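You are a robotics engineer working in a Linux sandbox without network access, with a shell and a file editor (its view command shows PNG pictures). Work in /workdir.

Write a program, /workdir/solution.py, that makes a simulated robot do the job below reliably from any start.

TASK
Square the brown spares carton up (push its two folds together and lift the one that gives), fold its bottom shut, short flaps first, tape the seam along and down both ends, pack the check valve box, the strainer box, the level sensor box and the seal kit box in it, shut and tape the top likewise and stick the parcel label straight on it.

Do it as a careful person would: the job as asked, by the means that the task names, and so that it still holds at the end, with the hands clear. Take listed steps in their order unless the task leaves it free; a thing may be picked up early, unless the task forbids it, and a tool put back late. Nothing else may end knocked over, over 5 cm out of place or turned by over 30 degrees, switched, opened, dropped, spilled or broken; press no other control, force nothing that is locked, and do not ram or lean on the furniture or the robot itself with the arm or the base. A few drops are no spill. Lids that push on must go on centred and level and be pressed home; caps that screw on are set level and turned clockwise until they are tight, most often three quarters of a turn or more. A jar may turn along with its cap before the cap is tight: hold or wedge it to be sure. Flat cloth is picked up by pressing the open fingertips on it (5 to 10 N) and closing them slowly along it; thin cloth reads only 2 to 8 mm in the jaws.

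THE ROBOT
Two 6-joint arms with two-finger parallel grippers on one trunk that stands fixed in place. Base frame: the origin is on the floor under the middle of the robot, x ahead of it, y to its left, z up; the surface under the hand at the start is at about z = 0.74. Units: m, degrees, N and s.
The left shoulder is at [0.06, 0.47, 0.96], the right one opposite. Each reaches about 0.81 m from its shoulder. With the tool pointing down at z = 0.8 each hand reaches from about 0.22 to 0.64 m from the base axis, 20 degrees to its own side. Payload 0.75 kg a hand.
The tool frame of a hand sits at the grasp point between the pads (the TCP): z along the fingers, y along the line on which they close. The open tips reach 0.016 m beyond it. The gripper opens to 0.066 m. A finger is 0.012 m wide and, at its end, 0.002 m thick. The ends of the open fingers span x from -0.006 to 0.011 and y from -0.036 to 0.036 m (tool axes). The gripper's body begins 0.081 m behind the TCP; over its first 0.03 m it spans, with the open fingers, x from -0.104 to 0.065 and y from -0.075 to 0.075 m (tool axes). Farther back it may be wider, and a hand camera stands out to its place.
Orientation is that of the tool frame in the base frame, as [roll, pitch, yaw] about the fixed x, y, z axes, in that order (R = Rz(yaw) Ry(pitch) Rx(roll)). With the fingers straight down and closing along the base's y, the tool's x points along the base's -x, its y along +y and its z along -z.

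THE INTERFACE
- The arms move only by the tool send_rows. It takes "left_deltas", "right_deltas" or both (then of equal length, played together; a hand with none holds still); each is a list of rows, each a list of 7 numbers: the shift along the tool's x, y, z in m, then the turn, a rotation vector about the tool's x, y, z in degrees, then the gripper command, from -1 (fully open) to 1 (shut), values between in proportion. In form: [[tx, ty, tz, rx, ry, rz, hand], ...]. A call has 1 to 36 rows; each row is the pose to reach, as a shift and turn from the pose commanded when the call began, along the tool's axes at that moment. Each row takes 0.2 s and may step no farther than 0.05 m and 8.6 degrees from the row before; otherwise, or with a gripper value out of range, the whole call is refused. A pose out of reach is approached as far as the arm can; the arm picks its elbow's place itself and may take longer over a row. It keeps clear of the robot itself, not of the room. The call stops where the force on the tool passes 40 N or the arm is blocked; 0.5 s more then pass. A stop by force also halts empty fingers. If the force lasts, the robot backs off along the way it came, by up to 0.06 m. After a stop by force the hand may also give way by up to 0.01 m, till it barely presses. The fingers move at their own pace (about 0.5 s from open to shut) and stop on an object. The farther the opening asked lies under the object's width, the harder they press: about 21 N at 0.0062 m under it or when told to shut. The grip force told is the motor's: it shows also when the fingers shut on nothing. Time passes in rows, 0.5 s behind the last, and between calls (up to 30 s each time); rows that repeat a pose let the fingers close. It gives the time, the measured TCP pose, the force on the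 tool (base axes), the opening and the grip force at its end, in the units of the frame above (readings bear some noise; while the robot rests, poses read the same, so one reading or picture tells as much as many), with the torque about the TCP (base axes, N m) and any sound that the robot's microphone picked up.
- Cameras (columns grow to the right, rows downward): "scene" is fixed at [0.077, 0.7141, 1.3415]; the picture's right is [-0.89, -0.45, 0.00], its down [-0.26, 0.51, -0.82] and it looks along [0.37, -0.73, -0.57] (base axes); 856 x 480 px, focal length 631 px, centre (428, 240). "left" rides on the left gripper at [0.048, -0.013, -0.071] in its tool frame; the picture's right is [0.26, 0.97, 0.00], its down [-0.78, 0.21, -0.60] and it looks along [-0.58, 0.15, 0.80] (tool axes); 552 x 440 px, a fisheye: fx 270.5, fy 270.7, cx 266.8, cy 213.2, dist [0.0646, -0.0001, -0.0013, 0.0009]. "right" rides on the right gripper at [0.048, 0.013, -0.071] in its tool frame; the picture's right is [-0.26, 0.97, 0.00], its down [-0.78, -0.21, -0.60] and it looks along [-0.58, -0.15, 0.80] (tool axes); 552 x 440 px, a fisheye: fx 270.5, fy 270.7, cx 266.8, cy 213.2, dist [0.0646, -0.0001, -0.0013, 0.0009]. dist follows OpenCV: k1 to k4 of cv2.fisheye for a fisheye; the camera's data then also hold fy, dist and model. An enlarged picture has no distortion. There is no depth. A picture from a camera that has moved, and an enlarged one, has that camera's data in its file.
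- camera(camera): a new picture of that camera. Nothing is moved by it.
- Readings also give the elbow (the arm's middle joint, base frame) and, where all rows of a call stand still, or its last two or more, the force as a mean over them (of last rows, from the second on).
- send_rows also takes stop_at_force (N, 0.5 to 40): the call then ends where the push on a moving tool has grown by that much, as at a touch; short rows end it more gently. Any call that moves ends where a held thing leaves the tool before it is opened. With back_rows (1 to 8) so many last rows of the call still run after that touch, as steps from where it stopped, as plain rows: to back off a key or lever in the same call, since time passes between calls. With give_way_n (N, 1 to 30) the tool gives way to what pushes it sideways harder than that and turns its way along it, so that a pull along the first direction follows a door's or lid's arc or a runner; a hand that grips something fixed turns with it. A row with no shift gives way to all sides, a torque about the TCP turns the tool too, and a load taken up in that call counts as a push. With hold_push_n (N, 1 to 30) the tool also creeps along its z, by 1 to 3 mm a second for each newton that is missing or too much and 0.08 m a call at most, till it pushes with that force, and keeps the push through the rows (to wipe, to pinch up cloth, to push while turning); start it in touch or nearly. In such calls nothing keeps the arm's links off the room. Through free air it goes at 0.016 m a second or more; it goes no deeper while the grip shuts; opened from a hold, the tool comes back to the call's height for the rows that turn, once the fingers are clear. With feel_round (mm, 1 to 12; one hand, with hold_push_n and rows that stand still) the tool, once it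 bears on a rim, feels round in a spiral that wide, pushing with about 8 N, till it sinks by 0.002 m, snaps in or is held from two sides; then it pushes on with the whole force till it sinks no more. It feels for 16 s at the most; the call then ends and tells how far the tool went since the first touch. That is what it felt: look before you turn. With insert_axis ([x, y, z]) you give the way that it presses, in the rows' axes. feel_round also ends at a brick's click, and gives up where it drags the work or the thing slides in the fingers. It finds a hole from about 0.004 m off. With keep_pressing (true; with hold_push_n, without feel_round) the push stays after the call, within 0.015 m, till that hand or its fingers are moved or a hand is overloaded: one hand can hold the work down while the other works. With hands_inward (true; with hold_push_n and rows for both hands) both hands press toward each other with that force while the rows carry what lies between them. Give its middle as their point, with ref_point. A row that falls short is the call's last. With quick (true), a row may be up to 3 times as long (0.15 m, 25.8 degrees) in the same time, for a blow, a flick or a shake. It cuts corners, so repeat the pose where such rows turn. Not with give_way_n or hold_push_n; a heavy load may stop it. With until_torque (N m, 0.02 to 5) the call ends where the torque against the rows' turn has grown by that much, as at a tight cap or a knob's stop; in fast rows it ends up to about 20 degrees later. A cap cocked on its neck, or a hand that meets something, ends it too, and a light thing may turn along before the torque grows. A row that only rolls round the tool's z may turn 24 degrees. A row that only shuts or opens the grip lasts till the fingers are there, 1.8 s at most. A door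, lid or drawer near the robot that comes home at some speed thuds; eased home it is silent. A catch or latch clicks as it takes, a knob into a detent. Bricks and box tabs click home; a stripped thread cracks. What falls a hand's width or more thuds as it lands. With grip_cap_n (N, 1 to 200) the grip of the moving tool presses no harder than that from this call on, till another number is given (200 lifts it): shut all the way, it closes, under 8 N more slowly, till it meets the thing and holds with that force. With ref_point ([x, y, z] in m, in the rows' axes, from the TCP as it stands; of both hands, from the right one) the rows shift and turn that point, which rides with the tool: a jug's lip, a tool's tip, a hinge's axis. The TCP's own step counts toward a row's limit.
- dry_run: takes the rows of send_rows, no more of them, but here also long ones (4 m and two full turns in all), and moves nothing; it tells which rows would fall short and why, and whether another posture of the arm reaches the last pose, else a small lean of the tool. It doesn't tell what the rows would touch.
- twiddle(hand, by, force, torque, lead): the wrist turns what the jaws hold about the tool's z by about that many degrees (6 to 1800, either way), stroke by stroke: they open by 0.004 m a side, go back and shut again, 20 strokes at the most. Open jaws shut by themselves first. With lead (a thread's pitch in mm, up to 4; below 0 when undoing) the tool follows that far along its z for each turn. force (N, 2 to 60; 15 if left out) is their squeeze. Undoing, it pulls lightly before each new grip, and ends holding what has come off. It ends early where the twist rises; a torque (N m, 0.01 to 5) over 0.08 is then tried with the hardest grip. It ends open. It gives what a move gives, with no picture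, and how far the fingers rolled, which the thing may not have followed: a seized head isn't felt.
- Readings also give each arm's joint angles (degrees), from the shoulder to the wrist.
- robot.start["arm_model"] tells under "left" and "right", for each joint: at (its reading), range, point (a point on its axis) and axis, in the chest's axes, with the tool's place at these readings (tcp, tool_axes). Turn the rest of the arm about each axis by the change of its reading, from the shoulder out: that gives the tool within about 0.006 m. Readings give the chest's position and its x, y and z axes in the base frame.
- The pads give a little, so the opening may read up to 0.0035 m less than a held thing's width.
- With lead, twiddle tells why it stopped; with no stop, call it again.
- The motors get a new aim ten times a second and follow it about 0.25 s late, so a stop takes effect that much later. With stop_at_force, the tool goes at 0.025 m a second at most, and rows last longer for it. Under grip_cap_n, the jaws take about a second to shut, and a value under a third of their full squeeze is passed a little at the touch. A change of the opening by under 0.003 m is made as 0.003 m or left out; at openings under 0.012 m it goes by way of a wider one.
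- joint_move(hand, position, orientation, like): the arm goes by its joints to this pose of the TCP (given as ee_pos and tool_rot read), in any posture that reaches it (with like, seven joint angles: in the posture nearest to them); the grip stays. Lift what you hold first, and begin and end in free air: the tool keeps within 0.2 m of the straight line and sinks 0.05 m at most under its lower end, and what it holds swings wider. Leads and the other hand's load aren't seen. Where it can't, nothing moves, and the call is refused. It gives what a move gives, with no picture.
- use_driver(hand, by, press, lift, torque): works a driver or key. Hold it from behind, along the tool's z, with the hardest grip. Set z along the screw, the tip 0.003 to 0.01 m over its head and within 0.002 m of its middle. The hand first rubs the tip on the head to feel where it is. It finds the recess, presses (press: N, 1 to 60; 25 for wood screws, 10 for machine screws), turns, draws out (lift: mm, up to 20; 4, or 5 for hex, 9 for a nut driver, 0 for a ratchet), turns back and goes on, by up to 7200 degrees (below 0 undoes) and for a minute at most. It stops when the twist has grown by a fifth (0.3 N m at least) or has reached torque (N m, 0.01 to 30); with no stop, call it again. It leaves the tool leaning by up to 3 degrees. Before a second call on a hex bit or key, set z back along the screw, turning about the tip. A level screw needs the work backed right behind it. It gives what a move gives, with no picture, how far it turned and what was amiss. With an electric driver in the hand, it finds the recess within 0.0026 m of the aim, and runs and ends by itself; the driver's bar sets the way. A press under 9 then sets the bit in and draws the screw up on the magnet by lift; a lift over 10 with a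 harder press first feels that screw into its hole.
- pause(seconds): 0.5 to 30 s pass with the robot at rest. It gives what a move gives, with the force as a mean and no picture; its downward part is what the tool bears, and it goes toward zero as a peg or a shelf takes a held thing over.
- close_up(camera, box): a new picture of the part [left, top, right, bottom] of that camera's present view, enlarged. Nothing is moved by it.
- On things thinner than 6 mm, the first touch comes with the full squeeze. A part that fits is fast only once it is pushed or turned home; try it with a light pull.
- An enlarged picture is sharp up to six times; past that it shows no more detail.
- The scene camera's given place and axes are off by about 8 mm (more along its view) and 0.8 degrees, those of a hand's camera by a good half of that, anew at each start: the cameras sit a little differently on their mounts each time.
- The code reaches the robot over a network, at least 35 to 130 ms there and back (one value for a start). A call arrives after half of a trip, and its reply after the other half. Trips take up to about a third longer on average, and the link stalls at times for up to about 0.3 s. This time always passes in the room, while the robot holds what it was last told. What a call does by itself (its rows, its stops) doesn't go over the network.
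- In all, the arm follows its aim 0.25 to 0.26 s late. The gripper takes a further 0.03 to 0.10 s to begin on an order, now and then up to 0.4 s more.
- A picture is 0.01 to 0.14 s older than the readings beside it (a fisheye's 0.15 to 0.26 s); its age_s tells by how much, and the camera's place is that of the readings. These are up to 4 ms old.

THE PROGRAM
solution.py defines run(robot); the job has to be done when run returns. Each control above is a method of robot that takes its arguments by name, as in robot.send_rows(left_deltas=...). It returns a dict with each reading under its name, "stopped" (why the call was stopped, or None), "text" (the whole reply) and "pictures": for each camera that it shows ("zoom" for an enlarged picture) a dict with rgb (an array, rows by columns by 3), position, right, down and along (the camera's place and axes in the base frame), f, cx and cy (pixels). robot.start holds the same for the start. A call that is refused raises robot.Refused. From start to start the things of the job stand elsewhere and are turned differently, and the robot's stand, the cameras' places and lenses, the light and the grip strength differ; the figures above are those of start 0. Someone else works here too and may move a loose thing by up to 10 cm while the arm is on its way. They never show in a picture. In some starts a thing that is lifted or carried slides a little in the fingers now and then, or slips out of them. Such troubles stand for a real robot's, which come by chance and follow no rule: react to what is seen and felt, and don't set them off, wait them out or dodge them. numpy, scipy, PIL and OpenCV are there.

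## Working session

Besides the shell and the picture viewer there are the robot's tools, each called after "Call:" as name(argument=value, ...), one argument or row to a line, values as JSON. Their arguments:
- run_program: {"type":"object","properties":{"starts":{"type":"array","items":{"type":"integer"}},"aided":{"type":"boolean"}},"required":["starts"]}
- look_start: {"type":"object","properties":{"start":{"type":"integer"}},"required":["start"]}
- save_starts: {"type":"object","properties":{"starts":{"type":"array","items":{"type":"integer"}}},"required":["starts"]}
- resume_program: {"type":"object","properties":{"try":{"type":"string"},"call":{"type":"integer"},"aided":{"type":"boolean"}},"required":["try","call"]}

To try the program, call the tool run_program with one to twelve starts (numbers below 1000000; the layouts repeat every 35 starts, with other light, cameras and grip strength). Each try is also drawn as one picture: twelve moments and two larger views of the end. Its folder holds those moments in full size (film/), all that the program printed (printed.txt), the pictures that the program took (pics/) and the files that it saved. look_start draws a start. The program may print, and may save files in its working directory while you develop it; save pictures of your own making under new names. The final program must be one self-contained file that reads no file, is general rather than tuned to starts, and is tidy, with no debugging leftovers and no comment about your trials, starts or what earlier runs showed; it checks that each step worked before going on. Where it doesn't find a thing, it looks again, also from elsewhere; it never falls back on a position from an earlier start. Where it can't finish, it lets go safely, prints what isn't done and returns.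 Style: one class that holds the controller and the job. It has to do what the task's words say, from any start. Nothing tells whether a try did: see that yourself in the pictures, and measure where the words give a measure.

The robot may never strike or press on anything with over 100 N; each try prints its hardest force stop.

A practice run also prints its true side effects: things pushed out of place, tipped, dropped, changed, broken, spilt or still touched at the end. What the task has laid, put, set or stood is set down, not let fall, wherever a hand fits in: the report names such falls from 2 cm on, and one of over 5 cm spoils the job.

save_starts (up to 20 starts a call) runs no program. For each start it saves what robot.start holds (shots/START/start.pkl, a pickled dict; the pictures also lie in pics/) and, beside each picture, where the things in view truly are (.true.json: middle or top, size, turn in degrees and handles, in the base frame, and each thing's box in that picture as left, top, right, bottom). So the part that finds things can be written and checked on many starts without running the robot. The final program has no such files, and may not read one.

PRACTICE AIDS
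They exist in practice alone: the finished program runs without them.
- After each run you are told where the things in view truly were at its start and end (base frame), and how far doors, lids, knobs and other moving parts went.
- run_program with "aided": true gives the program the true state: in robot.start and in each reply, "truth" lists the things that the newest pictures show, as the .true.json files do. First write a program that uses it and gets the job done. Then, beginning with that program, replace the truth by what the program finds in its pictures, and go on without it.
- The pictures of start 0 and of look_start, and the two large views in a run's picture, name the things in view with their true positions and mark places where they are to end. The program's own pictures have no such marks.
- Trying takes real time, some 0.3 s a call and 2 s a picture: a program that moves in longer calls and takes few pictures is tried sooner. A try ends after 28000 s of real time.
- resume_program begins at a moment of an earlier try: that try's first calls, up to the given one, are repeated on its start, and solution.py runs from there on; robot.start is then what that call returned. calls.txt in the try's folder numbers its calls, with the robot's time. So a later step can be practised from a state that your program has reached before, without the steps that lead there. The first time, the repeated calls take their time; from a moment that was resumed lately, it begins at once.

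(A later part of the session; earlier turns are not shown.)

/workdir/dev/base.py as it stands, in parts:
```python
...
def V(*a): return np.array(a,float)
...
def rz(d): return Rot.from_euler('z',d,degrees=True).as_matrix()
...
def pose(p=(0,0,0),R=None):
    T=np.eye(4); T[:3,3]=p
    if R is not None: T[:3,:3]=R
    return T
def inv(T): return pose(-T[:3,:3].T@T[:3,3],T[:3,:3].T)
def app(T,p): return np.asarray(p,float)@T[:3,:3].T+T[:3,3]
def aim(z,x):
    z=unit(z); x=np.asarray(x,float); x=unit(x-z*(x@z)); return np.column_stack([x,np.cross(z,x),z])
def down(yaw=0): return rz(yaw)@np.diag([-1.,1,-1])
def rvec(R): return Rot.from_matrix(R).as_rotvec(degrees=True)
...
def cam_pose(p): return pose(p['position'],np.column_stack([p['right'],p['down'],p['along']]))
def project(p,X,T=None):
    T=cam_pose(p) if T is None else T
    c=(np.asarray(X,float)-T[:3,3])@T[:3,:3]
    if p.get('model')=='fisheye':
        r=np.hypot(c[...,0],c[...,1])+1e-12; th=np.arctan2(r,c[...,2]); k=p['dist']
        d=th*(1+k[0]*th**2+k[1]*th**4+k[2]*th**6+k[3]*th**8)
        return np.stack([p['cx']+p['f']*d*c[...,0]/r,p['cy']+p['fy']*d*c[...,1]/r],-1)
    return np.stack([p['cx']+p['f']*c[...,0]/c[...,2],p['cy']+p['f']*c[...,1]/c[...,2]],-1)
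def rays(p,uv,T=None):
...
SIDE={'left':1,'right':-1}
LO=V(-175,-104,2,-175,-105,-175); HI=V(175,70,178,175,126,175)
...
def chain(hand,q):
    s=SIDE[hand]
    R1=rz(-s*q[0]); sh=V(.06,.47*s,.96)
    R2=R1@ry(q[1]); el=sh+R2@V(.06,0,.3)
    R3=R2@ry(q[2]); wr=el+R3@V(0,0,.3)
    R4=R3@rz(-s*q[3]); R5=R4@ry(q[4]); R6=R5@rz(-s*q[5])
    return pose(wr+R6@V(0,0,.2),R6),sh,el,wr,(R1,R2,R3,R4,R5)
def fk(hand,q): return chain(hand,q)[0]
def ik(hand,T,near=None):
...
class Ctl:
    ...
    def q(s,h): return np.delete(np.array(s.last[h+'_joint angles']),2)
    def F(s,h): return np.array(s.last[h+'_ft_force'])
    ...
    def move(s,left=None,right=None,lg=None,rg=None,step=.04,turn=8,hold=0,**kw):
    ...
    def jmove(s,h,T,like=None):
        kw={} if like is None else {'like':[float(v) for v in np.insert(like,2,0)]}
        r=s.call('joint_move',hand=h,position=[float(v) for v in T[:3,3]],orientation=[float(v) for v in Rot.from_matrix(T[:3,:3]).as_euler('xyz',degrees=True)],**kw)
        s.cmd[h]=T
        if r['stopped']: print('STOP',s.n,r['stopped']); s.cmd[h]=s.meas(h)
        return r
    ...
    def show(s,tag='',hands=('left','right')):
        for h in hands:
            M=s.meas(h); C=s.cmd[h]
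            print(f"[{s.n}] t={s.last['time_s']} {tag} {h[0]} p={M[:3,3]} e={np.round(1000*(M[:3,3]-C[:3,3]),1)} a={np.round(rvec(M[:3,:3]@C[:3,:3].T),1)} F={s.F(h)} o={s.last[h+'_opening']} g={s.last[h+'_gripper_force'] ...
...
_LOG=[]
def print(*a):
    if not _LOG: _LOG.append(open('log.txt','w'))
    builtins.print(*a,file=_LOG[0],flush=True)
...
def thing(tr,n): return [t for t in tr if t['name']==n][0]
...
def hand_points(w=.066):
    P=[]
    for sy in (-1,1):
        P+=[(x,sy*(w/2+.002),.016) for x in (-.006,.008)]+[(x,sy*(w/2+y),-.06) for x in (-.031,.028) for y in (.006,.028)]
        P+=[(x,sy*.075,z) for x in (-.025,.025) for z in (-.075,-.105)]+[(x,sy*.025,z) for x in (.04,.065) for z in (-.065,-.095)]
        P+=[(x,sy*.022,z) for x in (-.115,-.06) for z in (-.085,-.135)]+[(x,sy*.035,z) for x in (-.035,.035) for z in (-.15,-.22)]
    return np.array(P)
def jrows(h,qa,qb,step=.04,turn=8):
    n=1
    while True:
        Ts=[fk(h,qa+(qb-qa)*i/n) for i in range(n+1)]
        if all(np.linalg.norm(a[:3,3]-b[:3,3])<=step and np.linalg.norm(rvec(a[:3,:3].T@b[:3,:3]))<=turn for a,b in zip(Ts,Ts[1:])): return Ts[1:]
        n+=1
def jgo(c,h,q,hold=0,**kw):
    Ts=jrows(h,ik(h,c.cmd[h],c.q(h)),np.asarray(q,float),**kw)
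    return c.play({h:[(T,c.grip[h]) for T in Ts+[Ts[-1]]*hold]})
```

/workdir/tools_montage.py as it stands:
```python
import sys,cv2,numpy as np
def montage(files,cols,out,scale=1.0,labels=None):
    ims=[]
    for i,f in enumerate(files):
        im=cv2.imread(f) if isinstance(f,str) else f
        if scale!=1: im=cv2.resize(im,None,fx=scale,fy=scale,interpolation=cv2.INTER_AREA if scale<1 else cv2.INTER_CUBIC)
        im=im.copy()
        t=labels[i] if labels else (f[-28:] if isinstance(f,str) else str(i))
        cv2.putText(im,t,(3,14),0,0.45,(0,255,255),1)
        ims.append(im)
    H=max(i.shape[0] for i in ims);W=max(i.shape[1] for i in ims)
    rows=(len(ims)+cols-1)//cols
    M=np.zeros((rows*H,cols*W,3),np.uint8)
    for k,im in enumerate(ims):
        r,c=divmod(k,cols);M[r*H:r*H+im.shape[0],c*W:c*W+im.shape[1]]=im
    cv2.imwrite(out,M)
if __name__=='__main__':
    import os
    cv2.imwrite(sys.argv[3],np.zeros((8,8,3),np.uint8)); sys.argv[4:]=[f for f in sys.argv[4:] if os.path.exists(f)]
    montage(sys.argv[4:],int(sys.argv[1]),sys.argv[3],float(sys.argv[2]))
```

```bash
cd /workdir; cat > dev/an_base.py <<'E'
exec(open('/workdir/dev/base.py').read().replace("def print(*a):","def _unused(*a):"))
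def axes(h,q):
    T,sh,el,wr,(R1,R2,R3,R4,R5)=chain(h,q); s=SIDE[h]
    A=[V(0,0,-s),R1[:,1],R1[:,1],-s*R3[:,2],R4[:,1],-s*R5[:,2]]; P=[sh,sh,el,wr,wr,wr]
    return T,np.array(A),np.array(P)
def jac(h,q):
    T,A,P=axes(h,q); return np.vstack([np.cross(A,T[:3,3]-P).T,A.T])
def grav(h,q):
    T,sh,el,wr,Rs=chain(h,q); T,A,P=axes(h,q)
    M=[(1,.80,sh+.65*(el-sh)),(2,.32,el+.35*(wr-el)),(3,.41,el+.85*(wr-el)),(4,.12,wr+.05*T[:3,2]),(5,.55,wr+.10*T[:3,2]-.015*T[:3,0])]
    return np.array([sum(A[j]@np.cross(p-P[j],V(0,0,-9.81*m)) for k,m,p in M if k>=j) for j in range(6)])
E
python3 - <<'E'
exec(open('dev/an_base.py').read())
for st in (30,22,14):
  D=pickle.load(open(f'runs/008_start{st}/cal.pkl','rb'))['D']
  for h in SIDE:
    d=[x for x in D if x['h']==h]
    e=np.array([x['q']-x['qc'] for x in d]); dq=np.array([x['qc']-x['qprev'] for x in d]); tau=np.array([jac(h,x['q']).T@np.r_[x['F'],x['M']] for x in d]); g=np.array([grav(h,x['q']) for x in d])
    if st==30 and h=='left':
        for i in range(16): print(np.round(e[i],1),np.round(dq[i],1),np.round(tau[i],2),np.round(g[i,[1,2,4]],2))
    print(st,h)
    for j in range(6):
        m=np.abs(dq[:,j])>.3
        X=np.c_[np.sign(dq[m,j]),g[m,j],np.sign(dq[m,j])*np.abs(g[m,j]),np.ones(m.sum())]; b=np.linalg.lstsq(X,e[m,j],rcond=1e-3)[0]
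        X2=np.c_[e[:,j],g[:,j],np.ones(len(e))]; b2=np.linalg.lstsq(X2,tau[:,j],rcond=1e-3)[0]
        print('  j',j,'e~[sgn,g,sgn|g|,1]',b.round(2),'rms',np.std(X@b-e[m,j]).round(2),' tau~[e,g,1]',b2.round(2),np.std(X2@b2-tau[:,j]).round(2))
E
```

```text
[-0.2  0.2 -0.7 -0.1  0.6 -0.1] [ 3.5  3.2 -2.2  0.1  0.6 -1.9] [-0.29  3.95  6.74 -0.13  5.43  0.02] [ 8.36  3.29 -0.03]
[-0.   2.3 -1.  -0.3  0.7  0.2] [ 0.9 -1.7  1.8 -2.1 -2.8 -5.2] [ 0.96 -1.12 -5.88 -0.22 -5.13  0.08] [7.78 3.47 0.14]
[ 0.1  1.4 -0.5 -0.2  0.5 -0.1] [-1.2 -0.8  2.3  4.  -0.4  3.6] [-2.1   1.34 -2.94  0.89 -2.39 -0.06] [ 5.84  2.95 -0.2 ]
[-0.1 -0.4  0.3 -0.2  0.1  0.4] [ 1.2  0.5 -2.  -4.5  0.4 -2.8] [-0.72  1.12  3.71  0.07  2.7   0.04] [6.86 3.46 0.15]
[-0.1 -0.2 -0.1  0.1  0.4  0.2] [ 1.1  0.6 -0.7 -3.5 -0.4 -3.8] [-1.82  1.77  5.35  0.48  3.68  0.08] [7.13 3.46 0.13]
[ 0.2 -0.5 -0.4  0.   0.1  0.3] [-4.  4.  4. -6. -6. -8.] [ 0.81 -2.6  -2.3  -0.11 -0.55  0.05] [7.12 3.47 0.14]
[-0.1  1.8  0.4 -0.5 -0.2 -0.1] [ 4. -4. -4.  6.  6.  8.] [-0.22  3.95  2.85  0.46  0.34 -0.09] [7.24 3.43 0.11]
[ 0.2  0.1 -0.4 -0.3  0.2  0.1] [-1.2  0.8 -0.4  3.5  0.5  5.1] [ 4.83 -1.53  2.31 -0.92  4.21 -0.03] [ 8.33  3.18 -0.16]
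[-0.2  0.8 -1.5 -0.2  0.6  0.5] [ 2.   0.6 -3.9 -5.2 -4.2  8.3] [-1.49 -2.65 -2.73  0.49 -2.02  0.04] [8.92 3.6  0.21]
[-0.1  2.  -1.6 -0.1  0.9 -0.1] [ 0.5  0.1 -0.2 -1.5  0.2 -6.7] [ 0.68 -1.89 -3.38  0.04 -3.67 -0.  ] [8.98 3.52 0.21]
[ 0.2  2.3 -0.7 -0.2  0.3 -0.3] [-0.4 -0.5  0.8  1.7 -0.   6.6] [-3.08  0.16 -4.29  0.31 -4.7  -0.07] [8.16 3.5  0.11]
[-0.   1.7 -0.4 -0.4  0.2  0.4] [ 0.7 -0.7  1.2 -2.5 -0.4 -5.6] [ 0.6   0.28 -4.42 -0.09 -3.14  0.1 ] [6.8  3.38 0.19]
[ 0.3 -0.8 -0.1 -0.2  0.3  0.5] [-4.  4.  4. -6. -6. -8.] [ 0.61 -2.72 -2.53  0.01 -0.6   0.07] [6.66 3.43 0.21]
[-0.   1.6  0.5 -0.5  0.  -0.1] [ 4. -4. -4.  6.  6.  8.] [-0.36  3.8   2.57  0.06  0.22 -0.09] [6.77 3.35 0.18]
[ 0.   1.4 -0.4  0.4  0.5 -0.6] [-1.9 -1.4  1.2  1.7 -2.6 -9.6] [ 0.75 -0.22 -4.88  0.13 -2.73 -0.05] [5.88 3.54 0.34]
[-0.1 -0.5  0.5 -0.1 -0.  -0.2] [ 0.8  1.6 -4.1 -1.3  6.1  7.2] [-0.92  1.57  5.22 -0.13  3.45 -0.08] [6.56 3.52 0.19]
30 left
  j 0 e~[sgn,g,sgn|g|,1] [-0.15  0.    0.    0.04] rms 0.08  tau~[e,g,1] [4.85 0.   0.09] 1.66
  j 1 e~[sgn,g,sgn|g|,1] [-1.04  0.39 -0.01 -1.98] rms 0.22  tau~[e,g,1] [ 0.88 -0.41  2.86] 2.04
  j 2 e~[sgn,g,sgn|g|,1] [-1.43 -0.49  0.38  1.32] rms 0.55  tau~[e,g,1] [ 1.92 -0.63  2.79] 3.61
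  j 3 e~[sgn,g,sgn|g|,1] [-0.07 -0.03 -0.13 -0.21] rms 0.25  tau~[e,g,1] [0.34 0.48 0.11] 0.45
  j 4 e~[sgn,g,sgn|g|,1] [-0.13  0.16  0.19  0.23] rms 0.28  tau~[e,g,1] [-0.2  -5.21  0.61] 2.95
  j 5 e~[sgn,g,sgn|g|,1] [-0.11 -1.38  0.95  0.05] rms 0.3  tau~[e,g,1] [ 0.09 -0.34 -0.01] 0.07
30 right
  j 0 e~[sgn,g,sgn|g|,1] [-0.08  0.    0.   -0.17] rms 0.15  tau~[e,g,1] [1.94 0.   0.21] 0.82
  j 1 e~[sgn,g,sgn|g|,1] [-0.34  0.16 -0.1  -0.41] rms 0.2  tau~[e,g,1] [ 0.73  0.22 -1.57] 1.76
  j 2 e~[sgn,g,sgn|g|,1] [ 0.28  0.31 -0.23 -1.03] rms 0.3  tau~[e,g,1] [ 5.59 -3.03  9.5 ] 2.29
  j 3 e~[sgn,g,sgn|g|,1] [-0.02 -0.92 -0.57  0.43] rms 0.26  tau~[e,g,1] [ 0.16  0.03 -0.06] 0.44
  j 4 e~[sgn,g,sgn|g|,1] [-0.24 -1.22 -0.1   0.03] rms 0.26  tau~[e,g,1] [-0.36 -5.83 -0.71] 2.37
  j 5 e~[sgn,g,sgn|g|,1] [-0.17  1.51  0.85 -0.42] rms 0.31  tau~[e,g,1] [ 0.07 -0.14  0.03] 0.04
22 left
  j 0 e~[sgn,g,sgn|g|,1] [-0.1   0.    0.    0.01] rms 0.11  tau~[e,g,1] [-0.29  0.    0.23] 1.75
  j 1 e~[sgn,g,sgn|g|,1] [-0.84  0.28 -0.05 -1.62] rms 0.21  tau~[e,g,1] [ 1.38 -0.24  2.04] 1.73
  j 2 e~[sgn,g,sgn|g|,1] [-2.12  0.28  0.52 -0.99] rms 0.45  tau~[e,g,1] [ 3.07  1.57 -5.17] 2.35
  j 3 e~[sgn,g,sgn|g|,1] [-0.1  -0.61 -0.07 -0.13] rms 0.3  tau~[e,g,1] [0.61 0.44 0.02] 0.45
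  j 4 e~[sgn,g,sgn|g|,1] [-0.12 -0.27 -0.07  0.12] rms 0.26  tau~[e,g,1] [-3.02  3.81  0.09] 2.25
  j 5 e~[sgn,g,sgn|g|,1] [-0.19 -1.84 -1.88  0.  ] rms 0.4  tau~[e,g,1] [ 0.07 -0.48  0.01] 0.07
22 right
  j 0 e~[sgn,g,sgn|g|,1] [-0.15  0.    0.   -0.16] rms 0.19  tau~[e,g,1] [0.17 0.   0.03] 1.06
  j 1 e~[sgn,g,sgn|g|,1] [-0.4   0.18 -0.09 -0.44] rms 0.17  tau~[e,g,1] [ 0.51  0.11 -0.5 ] 1.61
  j 2 e~[sgn,g,sgn|g|,1] [-1.42  0.42  0.32 -1.47] rms 0.39  tau~[e,g,1] [ 4.18 -5.04 16.37] 2.75
  j 3 e~[sgn,g,sgn|g|,1] [-0.03 -0.89 -0.6   0.35] rms 0.27  tau~[e,g,1] [ 0.53  0.99 -0.13] 0.39
  j 4 e~[sgn,g,sgn|g|,1] [-0.41 -0.7   0.73  0.02] rms 0.29  tau~[e,g,1] [ 0.3  -5.07 -0.59] 2.31
  j 5 e~[sgn,g,sgn|g|,1] [-0.17  3.12  0.74 -0.34] rms 0.33  tau~[e,g,1] [0.06 0.51 0.02] 0.05
14 left
  j 0 e~[sgn,g,sgn|g|,1] [-0.12  0.    0.    0.03] rms 0.11  tau~[e,g,1] [ 1.12  0.   -0.04] 1.94
  j 1 e~[sgn,g,sgn|g|,1] [-0.03  0.05 -0.12  0.39] rms 0.41  tau~[e,g,1] [ 1.29 -0.91  7.48] 1.67
  j 2 e~[sgn,g,sgn|g|,1] [-8.91 -1.47  2.44  4.97] rms 0.88  tau~[e,g,1] [ 0.39  1.25 -4.  ] 2.76
  j 3 e~[sgn,g,sgn|g|,1] [-0.1  -0.19 -0.27 -0.12] rms 0.22  tau~[e,g,1] [0.03 0.6  0.05] 0.47
  j 4 e~[sgn,g,sgn|g|,1] [-0.33 -0.12  0.75  0.18] rms 0.41  tau~[e,g,1] [ 0.83  2.39 -0.6 ] 2.63
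  j 5 e~[sgn,g,sgn|g|,1] [-0.3   0.01  3.38 -0.08] rms 0.35  tau~[e,g,1] [ 0.02 -0.46  0.01] 0.06
14 right
  j 0 e~[sgn,g,sgn|g|,1] [-0.04  0.    0.   -0.12] rms 0.18  tau~[e,g,1] [1.23 0.   0.1 ] 0.93
  j 1 e~[sgn,g,sgn|g|,1] [-0.7   0.2  -0.06 -0.59] rms 0.25  tau~[e,g,1] [ 0.57 -0.01  0.1 ] 1.3
  j 2 e~[sgn,g,sgn|g|,1] [-0.62  0.24  0.09 -0.97] rms 0.45  tau~[e,g,1] [ 2.4  -5.99 18.75] 3.05
  j 3 e~[sgn,g,sgn|g|,1] [-0.01 -1.3  -0.71  0.23] rms 0.24  tau~[e,g,1] [ 0.46  1.5  -0.02] 0.36
  j 4 e~[sgn,g,sgn|g|,1] [-0.25 -0.99 -0.3  -0.  ] rms 0.27  tau~[e,g,1] [ 1.6  -4.45 -1.04] 2.2
  j 5 e~[sgn,g,sgn|g|,1] [-0.09  0.03 -0.28 -0.23] rms 0.33  tau~[e,g,1] [0.05 0.86 0.01] 0.04
```

```bash
cd /workdir; cat > dev/an_cal.py <<'E'
exec(open('/workdir/dev/an_base.py').read())
from scipy.optimize import least_squares
from tools_montage import montage
def boundary(rgb):
    f=cv2.GaussianBlur(rgb.astype(np.float32),(0,0),1.0)+3
    a=np.log(f[...,0]/f[...,1]); b=np.log(f[...,1]/f[...,2]); L=f.mean(2)
    brown=(a>.12)&(b>.15)&(L>45); green=(a<-.1)&(L>35)
    n,lab,st,_=cv2.connectedComponentsWithStats(cv2.morphologyEx(brown.astype(np.uint8),cv2.MORPH_OPEN,np.ones((3,3))))
    keep=np.isin(lab,[i for i in range(1,n) if st[i,4]>3000])
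    near=(cv2.dilate(keep.astype(np.uint8),np.ones((7,7)))>0)&(cv2.dilate(green.astype(np.uint8),np.ones((7,7)))>0)
    d=f[...,0]-f[...,1]; 
    if not keep.any(): return np.zeros((0,2))
    d=a-(np.median(a[keep])+np.median(a[green]))/2
    P=[]
    y,x=np.nonzero((d[:,:-1]*d[:,1:]<0)&near[:,:-1]); P.append(np.c_[x+d[y,x]/(d[y,x]-d[y,x+1]),y])
    y,x=np.nonzero((d[:-1]*d[1:]<0)&near[:-1]); P.append(np.c_[x,y+d[y,x]/(d[y,x]-d[y+1,x])])
    return np.concatenate(P)
def resid(p,uv,T,C):
    Tl=inv(C)@T; r=rays(p,uv,Tl); o=Tl[:3,3]; D=[]
    for ax,sg,lim,zt in ((0,-1,.111,.007),(0,1,.261,.0125),(1,-1,.1235,None),(1,1,.1235,None)):
        near=o[ax]*sg>lim
        z=(0.005 if (ax,sg)==(0,1) else 0.001) if near else (zt or .011)
        X=o+r*((z-o[2])/np.minimum(r[:,2],-.05))[:,None]; D.append(X[:,ax]*sg-lim)
    D=np.array(D); k=D.argmax(0); X=o+r*((0-o[2])/np.minimum(r[:,2],-.05))[:,None]
    return D.max(0)/np.linalg.norm(X-o,axis=1)*270,k
if __name__=='__main__':
  OUT={}
  for st in (30,22,14):
    cal=pickle.load(open(f'runs/008_start{st}/cal.pkl','rb')); C=cal['C']; ims=[]
    tr=cal['truth']; A=np.array(thing(tr,'brown spares carton')['centre']); 
    ys=[np.degrees(np.arctan2(*(np.array(thing(tr,'brown spares carton '+n)['centre'])-np.array(thing(tr,'brown spares carton left wall')['centre']))[[1,0]])) for n in ['back wall']]
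    print(st,ys,rvec(C[:3,:3]))
    C=pose(C[:3,3],rz((ys[0]+rvec(C[:3,:3])[2])/2))
    for d in cal['D']:
        p=d['pic']; rgb=cv2.imdecode(p['rgb'],1); uv=boundary(rgb); T0=cam_pose(p); T0[:3,:3]=Rot.from_matrix(T0[:3,:3]).as_matrix()
        Tof=lambda x:pose(T0[:3,3]+x[:3],Rot.from_rotvec(x[3:]).as_matrix()@T0[:3,:3])
        x=np.zeros(6)
        for fs in (8,3,1):
            s=least_squares(lambda x:np.r_[resid(p,uv,Tof(x),C)[0],x[:3]*30,x[3:]*5],x,loss='cauchy',f_scale=fs,x_scale=[.01]*3+[.03]*3); x=s.x
        r,k=resid(p,uv,Tof(x),C); ok=np.abs(r)<2; cnt=np.bincount(k[ok],minlength=4)
        d['T']=Tof(x); d['T0']=T0; d['cnt']=cnt; d['H']=s.jac.T@s.jac; d['rms']=np.sqrt((r[ok]**2).mean()); d['uv']=uv[ok]
        im=rgb[...,::-1].copy()
        for u in uv[ok]: cv2.circle(im,tuple(int(v) for v in u),0,(0,0,255))
        ims.append(im)
    OUT[st]=(cal['D'],C)
    if st==22: montage(ims[::9],4,'tmp/m.png',.7)
  pickle.dump(OUT,open('tmp/cal.pkl','wb'))
  for st in OUT:
    for d in OUT[st][0][::4]:
        h=d['h']; Tt=d['T']@inv(d['T0'])@d['meas']
        if st==22: print(h,d['cnt'],d['rms'].round(2),np.round(1000*(Tt[:3,3]-d['meas'][:3,3])),rvec(Tt[:3,:3]@d['meas'][:3,:3].T).round(1),rvec(d['meas'][:3,:3].T@Tt[:3,:3]).round(1),d['q'].round())
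E
PYTHONPATH=. python3 dev/an_cal.py
```

```text
Traceback (most recent call last):
  File "/workdir/dev/an_cal.py", line 1, in <module>
    exec(open('/workdir/dev/an_base.py').read())
    ~~~~^^^^^^^^^^^^^^^^^^^^^^^^^^^^^^^^^^^^^^^^
  File "<string>", line 1, in <module>
  File "<string>", line 2, in <module>
ModuleNotFoundError: No module named 'cv2'
```

View /workdir/tmp/m.png

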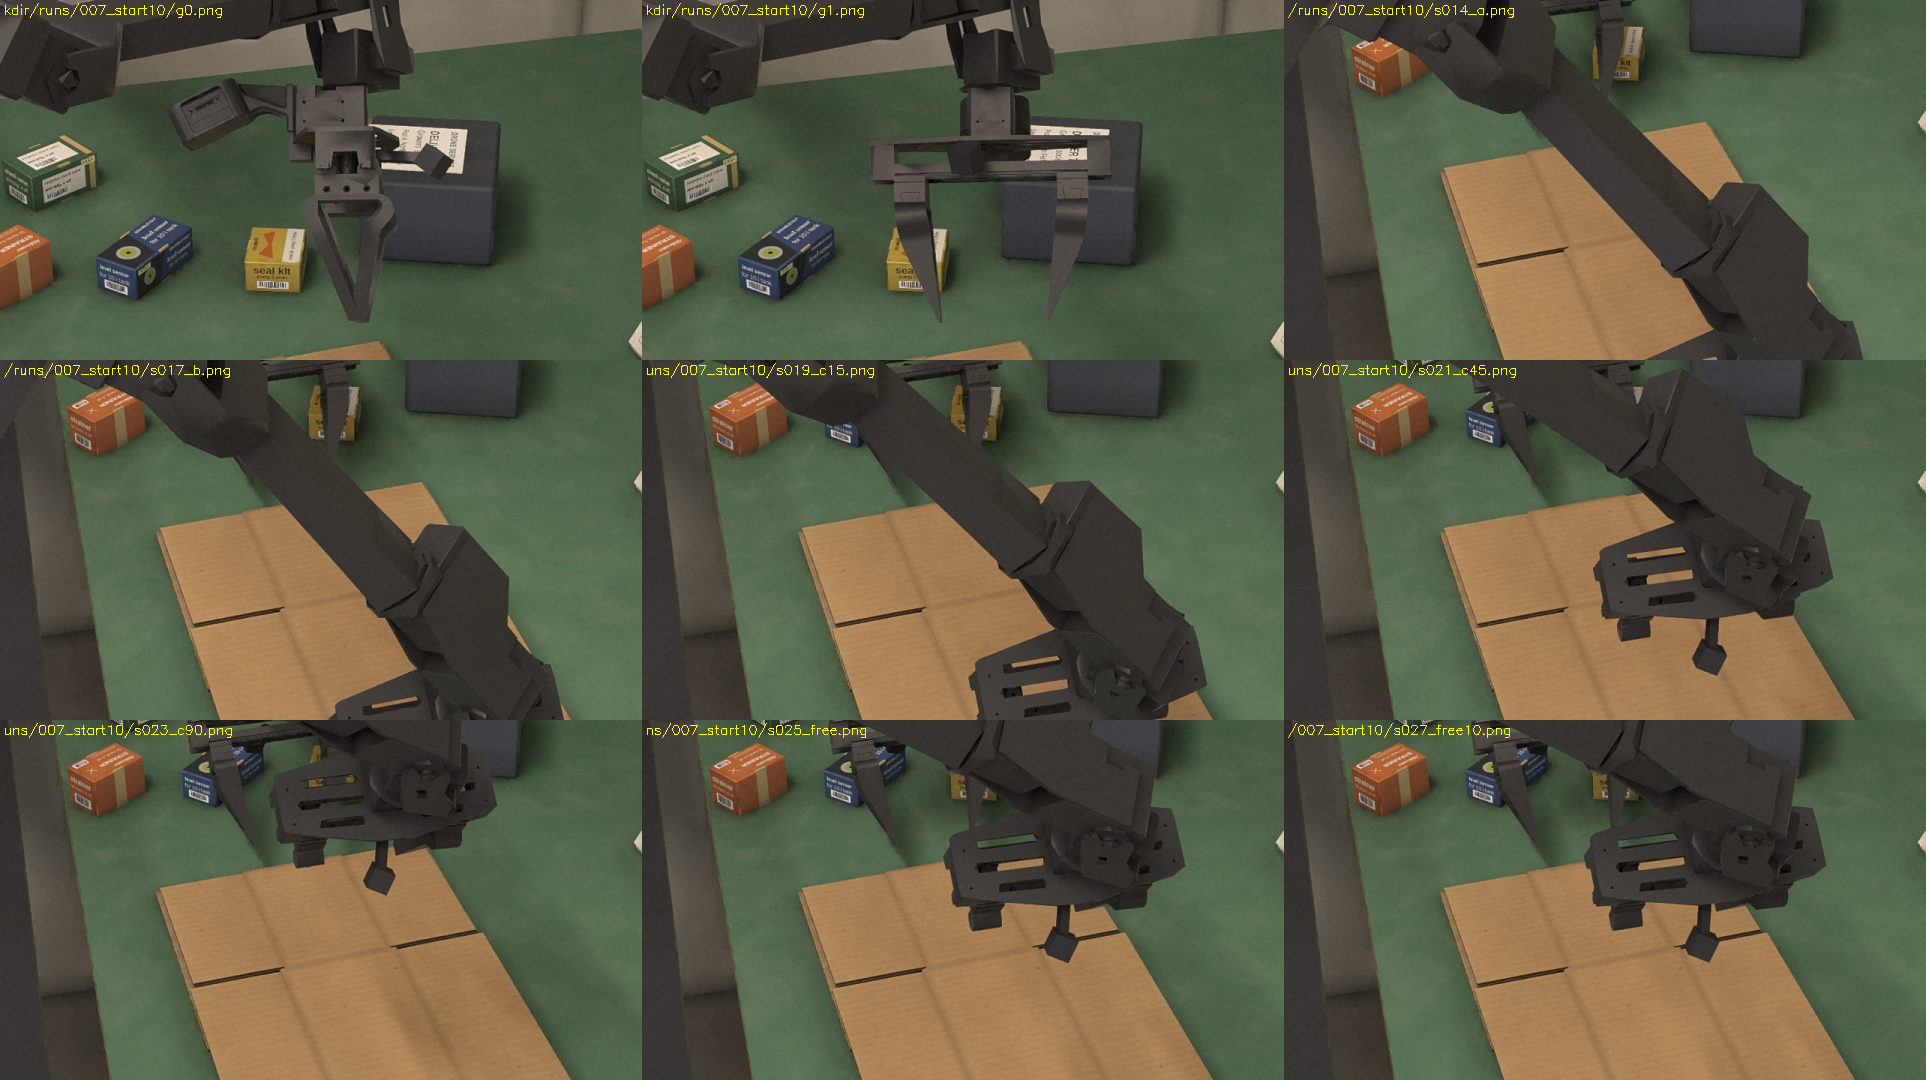

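```bash
cd /workdir; sed -i '1a import sys,os; sys.path.insert(0,"/workdir"); cv2.imwrite("/workdir/tmp/m.png",np.zeros((8,8,3),np.uint8))' dev/an_base.py; python3 dev/an_cal.py
```

```text
30 [np.float64(-90.0)] [  0.   0. -90.]
22 [np.float64(-89.3806102967819)] [  0.   0. -89.]
14 [np.float64(-87.83308531681335)] [  0.   0. -88.]
right [198 132   0 199] 0.76 [9. 4. 0.] [-0.6  1.6  2.3] [ 1.4  1.1 -2.3] [ 59.  12.  95.  -6.  67. 103.]
right [250  44   6 362] 0.9 [  10. -119.   15.] [25.1  4.   8.3] [ -7.8  19.9 -16. ] [ 28.  54.  34.  19. 106.  83.]
right [149 175   3 319] 0.67 [ -5. -14.  11.] [ 3.3 -1.2  4. ] [ 0.3  3.4 -4.2] [ 31.  37.  50.  14.  84. 127.]
right [214 218   0 221] 0.97 [ -1. -16.  -4.] [4.  1.9 3.7] [-1.8 -1.5 -5.3] [ 30.  22.  72.  -4. 112. -27.]
right [ 81 183   0 296] 0.72 [11. -6. -5.] [3.4 0.4 3.5] [-2.2  2.1 -3.9] [  2.  13. 107.  28.  81. -11.]
right [154 211   6 183] 0.83 [ -5. -23.  -2.] [3.7 0.9 5. ] [-2.4 -1.8 -5.5] [44. 11. 97. -1. 83.  8.]
right [184 155   4 203] 0.76 [-5. -4.  6.] [1.1 0.7 3.7] [-0.3  1.6 -3.5] [ 52.  13.  96.  -3.  67. 100.]
right [ 71 147   0 292] 0.65 [  29.  -51. -225.] [41.8 -0.3  6.6] [35.4 22.4  5.7] [  8.  13. 101.  37.  50. 135.]
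right [ 91 151 138 235] 0.6 [ -1.  -7. -14.] [ 0.8 -0.5  3.9] [-0.7 -1.6 -3.6] [ 17. -21. 133.  -5.  56. -31.]
left [102 136   7 229] 0.57 [ 3. -6. 18.] [ 1.7  1.3 -0. ] [-1.4  0.6 -1.5] [39. 31. 63. 53. 77. 28.]
left [ 95 179   5 161] 0.72 [-3. -6.  6.] [-1.2  0.9 -1.1] [-1.5 -0.7 -0.8] [ 67.  40.  69. -71.  33. -77.]
left [150 172   0 326] 0.78 [-38. -43.  46.] [ 6.6 -2.4  3.4] [5.5 4.8 2.6] [ 61.  42.  57. -29.  40. -84.]
left [159 174   5 305] 0.64 [-7. -8. 17.] [0.9 0.7 0.4] [ 0.1 -1.1 -0.6] [47. 35. 74. 67. 29. 98.]
left [112 162   2 290] 0.72 [-22. -30.  19.] [ 3.8 -0.4  3. ] [-3.2 -2.9 -2.1] [56. 39. 76. 66. 43. 11.]
left [152 141   5 243] 0.65 [-1. -8. 19.] [0.9 0.4 0.6] [ 0.1  1.  -0.5] [ 60.  42.  35.  -3.  97. -14.]
left [110 107   2 258] 0.59 [ 0. -5. 13.] [ 1.4  0.8 -0.3] [-0.8  1.2 -0.8] [46. 48. 59. 46. 68. -2.]
left [138 122   6 155] 0.54 [-8. -6. 20.] [1.  0.  0.6] [ 0.1  1.  -0.5] [ 58.  39.  53.   0.  81. -41.]
left [151 148   2 212] 0.59 [-3. -3. 10.] [0.3 0.7 0.3] [ 0.2 -0.4 -0.7] [ 33.  42.  52.  72.  47. 125.]
```

View /workdir/tmp/m.png

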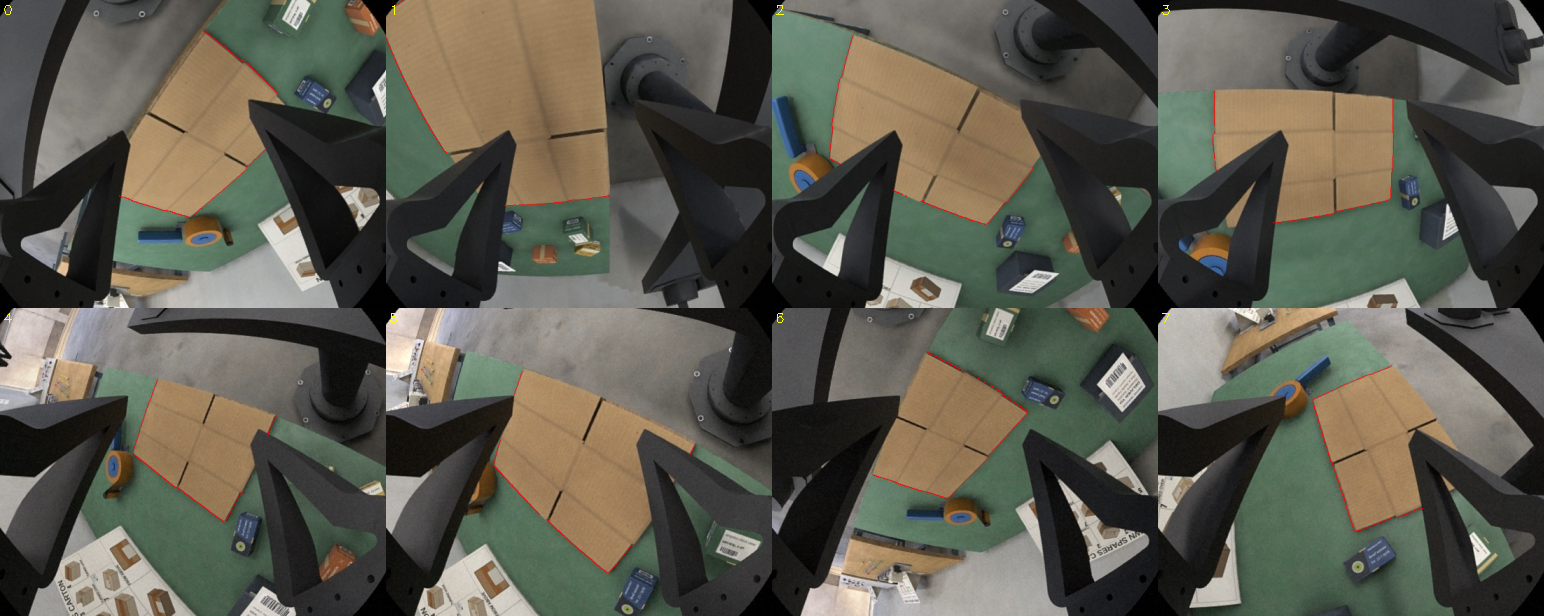

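```bash
cd /workdir; cat > dev/an_cal2.py <<'E'
exec(open('/workdir/dev/an_base.py').read())
from scipy.optimize import least_squares
from scipy.ndimage import map_coordinates as mc
from tools_montage import montage
def model():
    E=[]
    for y in np.arange(-.115,.116,.01):
        if abs(abs(y)-.048)<.006: continue
        inner=abs(y)<.048
        E.append((-.111 if inner else -.108,y,.001,.007,-1,0,0)); E.append((.261 if inner else .258,y,.006,.0125,1,0,0))
    for sg in (-1,1):
        for x in np.arange(-.1,.255,.01):
            if abs(x-.04)<.008 or abs(x-.11)<.008: continue
            if x<.04: E.append((x,sg*.1235,.001,.003,0,sg,0))
            elif x<.11: E.append((x,sg*.1235,.001,.0125,0,sg,0))
            else: E.append((x,sg*.1235,.0095,.0125,0,sg,0))
        for y in np.arange(.056,.116,.006): E.append((.04,sg*y,.011,.011,1,0,1))
    return np.array(E)
E=model()
def measure(p,rgb,T,C,fm,rng):
    o=(inv(C)@T)[:3,3]; near=((o[:2]-E[:,:2])*E[:,4:6]).sum(1)>0
    X=app(C,np.c_[E[:,:2],np.where(near,E[:,2],E[:,3])]); N=np.c_[E[:,4:6],0*E[:,0]]@C[:3,:3].T; Tn=np.cross(N,[0,0,1])
    u=project(p,X,T); t=project(p,X+Tn*1e-3,T)-u; t/=np.linalg.norm(t,axis=1)[:,None]; n=t[:,::-1]*[1,-1]; n*=np.sign(((project(p,X+N*1e-3,T)-u)*n).sum(1))[:,None]
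    s=np.arange(-rng-3,rng+3.1,.5); G=u[:,None]+n[:,None]*s[None,:,None]
    f=cv2.GaussianBlur(rgb.astype(np.float32),(0,0),1.0)+3
    rg=(f[...,0]-f[...,1])+.3*(f[...,1]-f[...,2]); L=f.mean(2)
    a=mc(rg,[G[...,1],G[...,0]],order=1); l=mc(L,[G[...,1],G[...,0]],order=1); bad=mc(fm.astype(float),[G[...,1],G[...,0]],order=1,cval=1)>0
    sc=np.where(E[:,6:7]>0,(np.minimum(l[:,:-12],l[:,12:])-l[:,6:-6])*.7,a[:,4:-8]-a[:,8:-4])
    sc[bad[:,:-12]|bad[:,12:]]=0
    k=np.clip(sc.argmax(1),1,sc.shape[1]-2); i=np.arange(len(k)); y0,y1,y2=sc[i,k-1],sc[i,k],sc[i,k+1]
    off=s[6:-6][k]+.5*np.clip((y0-y2)/(2*(y0-2*y1+y2)-1e-9),-1,1)
    ok=(y1>14)&(y0>0)&(y2>0)
    return X[ok],(u+n*off[:,None])[ok],n[ok]
if __name__=='__main__':
  OUT=pickle.load(open('tmp/cal.pkl','rb')); RES={}
  for st,(D,C) in OUT.items():
    for h in SIDE:
        d=[x for x in D if x['h']==h]; ims=[cv2.imdecode(x['pic']['rgb'],1) for x in d]
        st_=np.array(ims).astype(np.float32); fm=(np.percentile(st_.std(3),85,axis=0)<6)&(np.percentile(st_.mean(3),70,axis=0)<85)&(np.median(st_.mean(3),axis=0)<70); fm=cv2.dilate(cv2.morphologyEx(fm.astype(np.uint8),cv2.MORPH_OPEN,np.ones((3,3))),np.ones((7,7)))>0
        for x in d: x['g']=grav(h,x['q'])
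        def Tof(x,b):
            dq=b[:6]+b[12:18]*x['g']
            return x['meas']@inv(fk(h,x['q']))@fk(h,x['q']+dq)@inv(x['meas'])@x['T0']@pose(b[6:9]*.001,Rot.from_rotvec(b[9:12],degrees=True).as_matrix())
        b=np.zeros(18); pri=np.r_[[3]*6,[5]*3,[.6]*3,[.3]*3,[2]*3]
        for rng,fs in ((40,8),(20,4),(10,2),(8,2)):
            M=[measure(x['pic'],im,Tof(x,b),C,fm,rng) for x,im in zip(d,ims)]
            f=lambda b:np.concatenate([((project(x['pic'],m[0],Tof(x,b))-m[1])*m[2]).sum(1) for x,m in zip(d,M)]+[b/pri*3])
            b=least_squares(f,b,loss='cauchy',f_scale=fs,max_nfev=8).x
        r=f(b); print(st,h,'off',b[:6].round(1),'cam',b[6:12].round(1),'comp',b[13:17].round(2),'mad',np.median(np.abs(r)).round(2))
        L=[]
        for x,im in zip(d,ims):
            T=Tof(x,b); T1=T
            for rng in (10,4):
                m=measure(x['pic'],im,T1,C,fm,rng)
                Tx=lambda y:T@pose(y[:3]*.001,Rot.from_rotvec(y[3:],degrees=True).as_matrix())
                s=least_squares(lambda y:np.r_[((project(x['pic'],m[0],Tx(y))-m[1])*m[2]).sum(1),y*[.1,.1,.1,.5,.5,.5]],np.zeros(6),loss='cauchy',f_scale=1); T1=Tx(s.x)
            x['T']=T1; x['m']=m; x['rms']=np.median(np.abs(s.fun)); K=inv(x['T0'])@x['meas']
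            L.append(np.r_[1000*((T1@K)[:3,3]-(T@K)[:3,3]),rvec(T1[:3,:3]@T[:3,:3].T),x['rms']])
        L=np.array(L); print('    left over tcp mm/deg (median abs)',np.median(np.abs(L),0).round(2))
        RES[st,h]=(d,b,C)
  pickle.dump(RES,open('tmp/cal2.pkl','wb'))
E
time python3 dev/an_cal2.py
```

```text
30 left off [-0.7  0.8  0.1  0.2  2.  -0.5] cam [ 2.1  1.8 -2.7 -0.2  0.  -0. ] comp [-0.09 -0.14 -0.11 -0.1 ] mad 0.4
    left over tcp mm/deg (median abs) [2.44 1.02 0.56 0.2  0.5  0.2  0.24]
30 right off [-0.1  2.2 -1.8 -1.5  2.2 -2.9] cam [  4.2   3.6 -15.7  -0.6  -0.   -0.2] comp [-0.11  0.07 -0.96 -0.7 ] mad 0.42
    left over tcp mm/deg (median abs) [1.54 1.11 0.57 0.27 0.31 0.15 0.23]
22 left off [ 0.4 -0.4  0.7 -0.2 -0.3  1.5] cam [-3.2  3.7  4.1  0.4  0.1  0.1] comp [ 0.01 -0.25  0.61  0.11] mad 0.53
    left over tcp mm/deg (median abs) [1.32 2.75 2.85 0.74 0.15 0.1  0.21]
22 right off [-0.1  0.7 -0.4  0.4  0.6 -4.2] cam [ 0.2 -0.9  0.5  0.2 -0.1 -0.1] comp [-0.02 -0.06 -0.31 -0.21] mad 0.4
    left over tcp mm/deg (median abs) [1.41 1.03 0.7  0.23 0.31 0.17 0.22]
14 left off [ 0.6 -0.2  1.  -0.9 -2.2 -0.9] cam [ 3.9  2.3 -0.8 -0.6 -0.5 -0.1] comp [ 0.02 -0.19  0.15 -0.25] mad 0.39
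    left over tcp mm/deg (median abs) [0.99 1.17 1.43 0.36 0.19 0.07 0.24]
14 right off [ 0.6 -0.8  0.5 -0.8 -2.   0.8] cam [ 1.  -4.4  0.8 -0.8  0.2  0.3] comp [0.11 0.08 0.95 0.08] mad 0.48
    left over tcp mm/deg (median abs) [1.39 1.58 0.61 0.33 0.34 0.11 0.23]
real	0m33.170s
user	0m42.340s
sys	0m1.083s
```

```bash
cd /workdir
cat > dev/e5.py <<'E'
def run(robot):
    c=Ctl(robot); rng=np.random.default_rng(2); D=[]
    park=V(-20,-10,80,0,90,0)
    for h in SIDE:
        c.jmove(h,pose(c.cmd[h][:3,3]+V(0,0,.02),down(0))); c.show('anch',[h]); jgo(c,h,park)
    for h in ('right','left'):
        k=0
        while k<22:
            T=pose((rng.uniform(.28,.6),rng.uniform(-.35,.3) if h=='left' else rng.uniform(-.6,.15),rng.uniform(.88,1.15)),aim(V(0,0,-1)+rng.normal(0,.7,3),rng.normal(size=3))); q=ik(h,T)
            if q is None or (q<LO+10).any() or (q>HI-10).any() or q[4]<22 or abs(q[3])>80 or q[2]<22 or abs(q[5])>150: continue
            q0=ik(h,c.cmd[h],c.q(h)); P=np.concatenate([app(A,hand_points()) for A in jrows(h,q0,q)])
            if P[:,2].min()<.87 or P[:,0].max()>.66 or P[:,0].min()<.2: continue
            k+=1
            def go(qn,hold=2):
                qa=ik(h,c.cmd[h],c.q(h)); qm=c.q(h); jgo(c,h,qn,hold=hold); D.append(dict(h=h,qc=qn,qprev=qa,qm=qm,q=c.q(h),F=c.F(h),M=np.array(c.last[h+'_moment']),k=k,hold=hold))
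            go(q,0); go(q,2)
            d=rng.choice([-1,1],6)*1.0
            for i in range(1,4): go(q+d*i*.8)
            for i in range(1,3): go(q+d*(2.4-1.5*i))
        jgo(c,h,park)
    keep('servo',D)
    for h,P in (('right',(.42,-.5+.0,.80)),('left',(.4,-.1,.80))):
        if h=='right': P=(.62,-.25,.8)
        jgo(c,h,ik(h,pose(V(*P)+V(0,0,.1),down(0)))); c.move(**{h:pose(P,down(0))},**{h[0]+'g':1},hold=2)
        for z in list(np.arange(.79,.729,-.005))+list(np.arange(.74,.79,.01)):
            c.move(**{h:pose((*P[:2],z),down(0))},hold=2); c.show(f'{z:.3f}',[h])
        c.move(**{h:pose(V(*P)+V(0,0,.15),down(0))}); jgo(c,h,park)
E
./mk dev/base.py dev/e5.py
```

```text
(no output)
```

Call:
run_program(
  starts=[22,14],
  aided=true,
)

```text
start 22: the simulator could not run this start; take another

start 14: the simulator could not run this start; take another
```

```bash
cd /workdir; ls runs | tail -2; cut -c1-130 runs/009_start14/log.txt; python3 - <<'E'
exec(open('dev/an_base.py').read())
for st in (22,14):
  D=pickle.load(open(f'runs/009_start{st}/servo.pkl','rb'))
  for h in SIDE:
    d=[x for x in D if x['h']==h]
    e=np.array([x['q']-x['qc'] for x in d]); mv=np.array([x['q']-x['qm'] for x in d]); g=np.array([grav(h,x['q']) for x in d]); hold=np.array([x['hold'] for x in d])
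    if st==14 and h=='left':
        for i in range(14): print(np.round(d[i]['qc']-d[i]['qprev'],1),np.round(e[i],1),np.round(g[i,1:5],2))
    print(st,h)
    for j in range(6):
        m=(np.abs(mv[:,j])>.35)&(hold>0)
        X=np.c_[np.sign(mv[m,j]),g[m,j],np.sign(mv[m,j])*np.abs(g[m,j]),np.ones(m.sum())]; b=np.linalg.lstsq(X,e[m,j],rcond=1e-3)[0]
        print('  j',j,'e~[sgn,g,sgn|g|,1]',b.round(2),'rms',np.std(X@b-e[m,j]).round(2))
E
```

```text
009_start14
009_start22
[1] t=0.8 anch l p=[0.3445 0.0812 1.0384] e=[-0.6  0.7 -7.1] a=[ 0.7  0.5 -0. ] F=[-10.7  14.7  -8.7] o=0.066 g=0.1
[3] t=5.7 anch r p=[ 0.3703 -0.1926  0.9775] e=[ -1.5  -1.9 -13.6] a=[-1.2  1.2  0.1] F=[-5.3 -5.  -7.3] o=0.066 g=0.0
22 left
  j 0 e~[sgn,g,sgn|g|,1] [-0.12  0.    0.    0.01] rms 0.12
  j 1 e~[sgn,g,sgn|g|,1] [-0.56  0.23 -0.08 -0.04] rms 0.17
  j 2 e~[sgn,g,sgn|g|,1] [-0.18 -0.1  -0.02  0.57] rms 0.4
  j 3 e~[sgn,g,sgn|g|,1] [-0.04  0.76 -0.28 -0.06] rms 0.2
  j 4 e~[sgn,g,sgn|g|,1] [-0.1   0.47 -0.29  0.01] rms 0.26
  j 5 e~[sgn,g,sgn|g|,1] [-0.17  2.86  1.2  -0.04] rms 0.26
22 right
  j 0 e~[sgn,g,sgn|g|,1] [-0.16  0.    0.   -0.06] rms 0.11
  j 1 e~[sgn,g,sgn|g|,1] [-0.31  0.22 -0.11 -0.01] rms 0.17
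  j 2 e~[sgn,g,sgn|g|,1] [-0.11 -0.   -0.08  0.31] rms 0.28
  j 3 e~[sgn,g,sgn|g|,1] [-0.09  0.68 -0.19  0.01] rms 0.13
  j 4 e~[sgn,g,sgn|g|,1] [-0.19  0.31 -0.22  0.01] rms 0.22
  j 5 e~[sgn,g,sgn|g|,1] [-0.16  1.9   0.93 -0.13] rms 0.2
[ 41.6  22.2  16.4  10.2 -16.5  16.4] [-0.1  0.3  0.  -0.2  0.1  0. ] [ 5.53  3.2  -0.07  0.05]
[ 0.  0.  0.  0. -0.  0.] [ 0.1  0.4  0.1 -0.1  0.   0.1] [ 5.53  3.2  -0.07  0.05]
[-0.8  0.8  0.8  0.8  0.8 -0.8] [ 0.4  0.1  0.2 -0.3 -0.4  0.2] [ 5.53  3.15 -0.08  0.03]
[-0.8  0.8  0.8  0.8  0.8 -0.8] [ 0.1  0.1  0.  -0.  -0.3  0.2] [ 5.55  3.1  -0.09  0.  ]
[-0.8  0.8  0.8  0.8  0.8 -0.8] [ 0.2  0.1  0.  -0.3 -0.2  0.3] [ 5.56  3.04 -0.09 -0.02]
[ 1.5 -1.5 -1.5 -1.5 -1.5  1.5] [-0.6  1.6  0.2  0.2  0.6 -0.8] [ 5.61  3.09 -0.08 -0.  ]
[ 1.5 -1.5 -1.5 -1.5 -1.5  1.5] [-0.3  2.4 -0.1  0.1  0.4 -0.3] [ 5.64  3.18 -0.07  0.04]
[ 12.3  16.5 -29.   15.   -7.5  68.5] [-0.4  0.9 -0.1 -0.1  0.9 -0.6] [ 7.24  3.5  -0.15  0.17]
[ 0. -0.  0.  0.  0.  0.] [-0.3  0.9 -0.2  0.   0.4 -0.3] [ 7.24  3.51 -0.15  0.17]
[ 0.8  0.8 -0.8  0.8  0.8 -0.8] [-0.1  0.7  0.2 -0.5 -0.   0.4] [ 7.28  3.5  -0.16  0.17]
[ 0.8  0.8 -0.8  0.8  0.8 -0.8] [-0.2  0.6  0.2 -0.3  0.1  0.2] [ 7.33  3.5  -0.17  0.16]
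[ 0.8  0.8 -0.8  0.8  0.8 -0.8] [-0.2  0.3  0.8 -0.1 -0.3 -0. ] [ 7.36  3.49 -0.18  0.15]
[-1.5 -1.5  1.5 -1.5 -1.5  1.5] [ 0.2  1.9  0.6  0.  -0.3 -0.6] [ 7.36  3.48 -0.16  0.15]
[-1.5 -1.5  1.5 -1.5 -1.5  1.5] [ 0.1  2.4  0.4  0.   0.1 -0.5] [ 7.29  3.48 -0.15  0.16]
14 left
  j 0 e~[sgn,g,sgn|g|,1] [-0.15  0.    0.    0.  ] rms 0.15
  j 1 e~[sgn,g,sgn|g|,1] [-0.73  0.21 -0.04  0.1 ] rms 0.28
  j 2 e~[sgn,g,sgn|g|,1] [-0.29 -0.11  0.01  0.52] rms 0.55
  j 3 e~[sgn,g,sgn|g|,1] [-0.04  0.85 -0.28 -0.05] rms 0.21
  j 4 e~[sgn,g,sgn|g|,1] [-0.13  0.23 -0.49  0.04] rms 0.31
  j 5 e~[sgn,g,sgn|g|,1] [-0.24  4.64  3.25 -0.05] rms 0.29
14 right
  j 0 e~[sgn,g,sgn|g|,1] [-0.14  0.    0.   -0.08] rms 0.17
  j 1 e~[sgn,g,sgn|g|,1] [-0.69  0.18 -0.07  0.2 ] rms 0.21
  j 2 e~[sgn,g,sgn|g|,1] [-0.4   0.03  0.02  0.24] rms 0.3
  j 3 e~[sgn,g,sgn|g|,1] [-0.1   0.63 -0.02 -0.01] rms 0.16
  j 4 e~[sgn,g,sgn|g|,1] [-0.23  0.22 -0.01  0.01] rms 0.22
  j 5 e~[sgn,g,sgn|g|,1] [-0.09  1.24 -2.46 -0.14] rms 0.24
```

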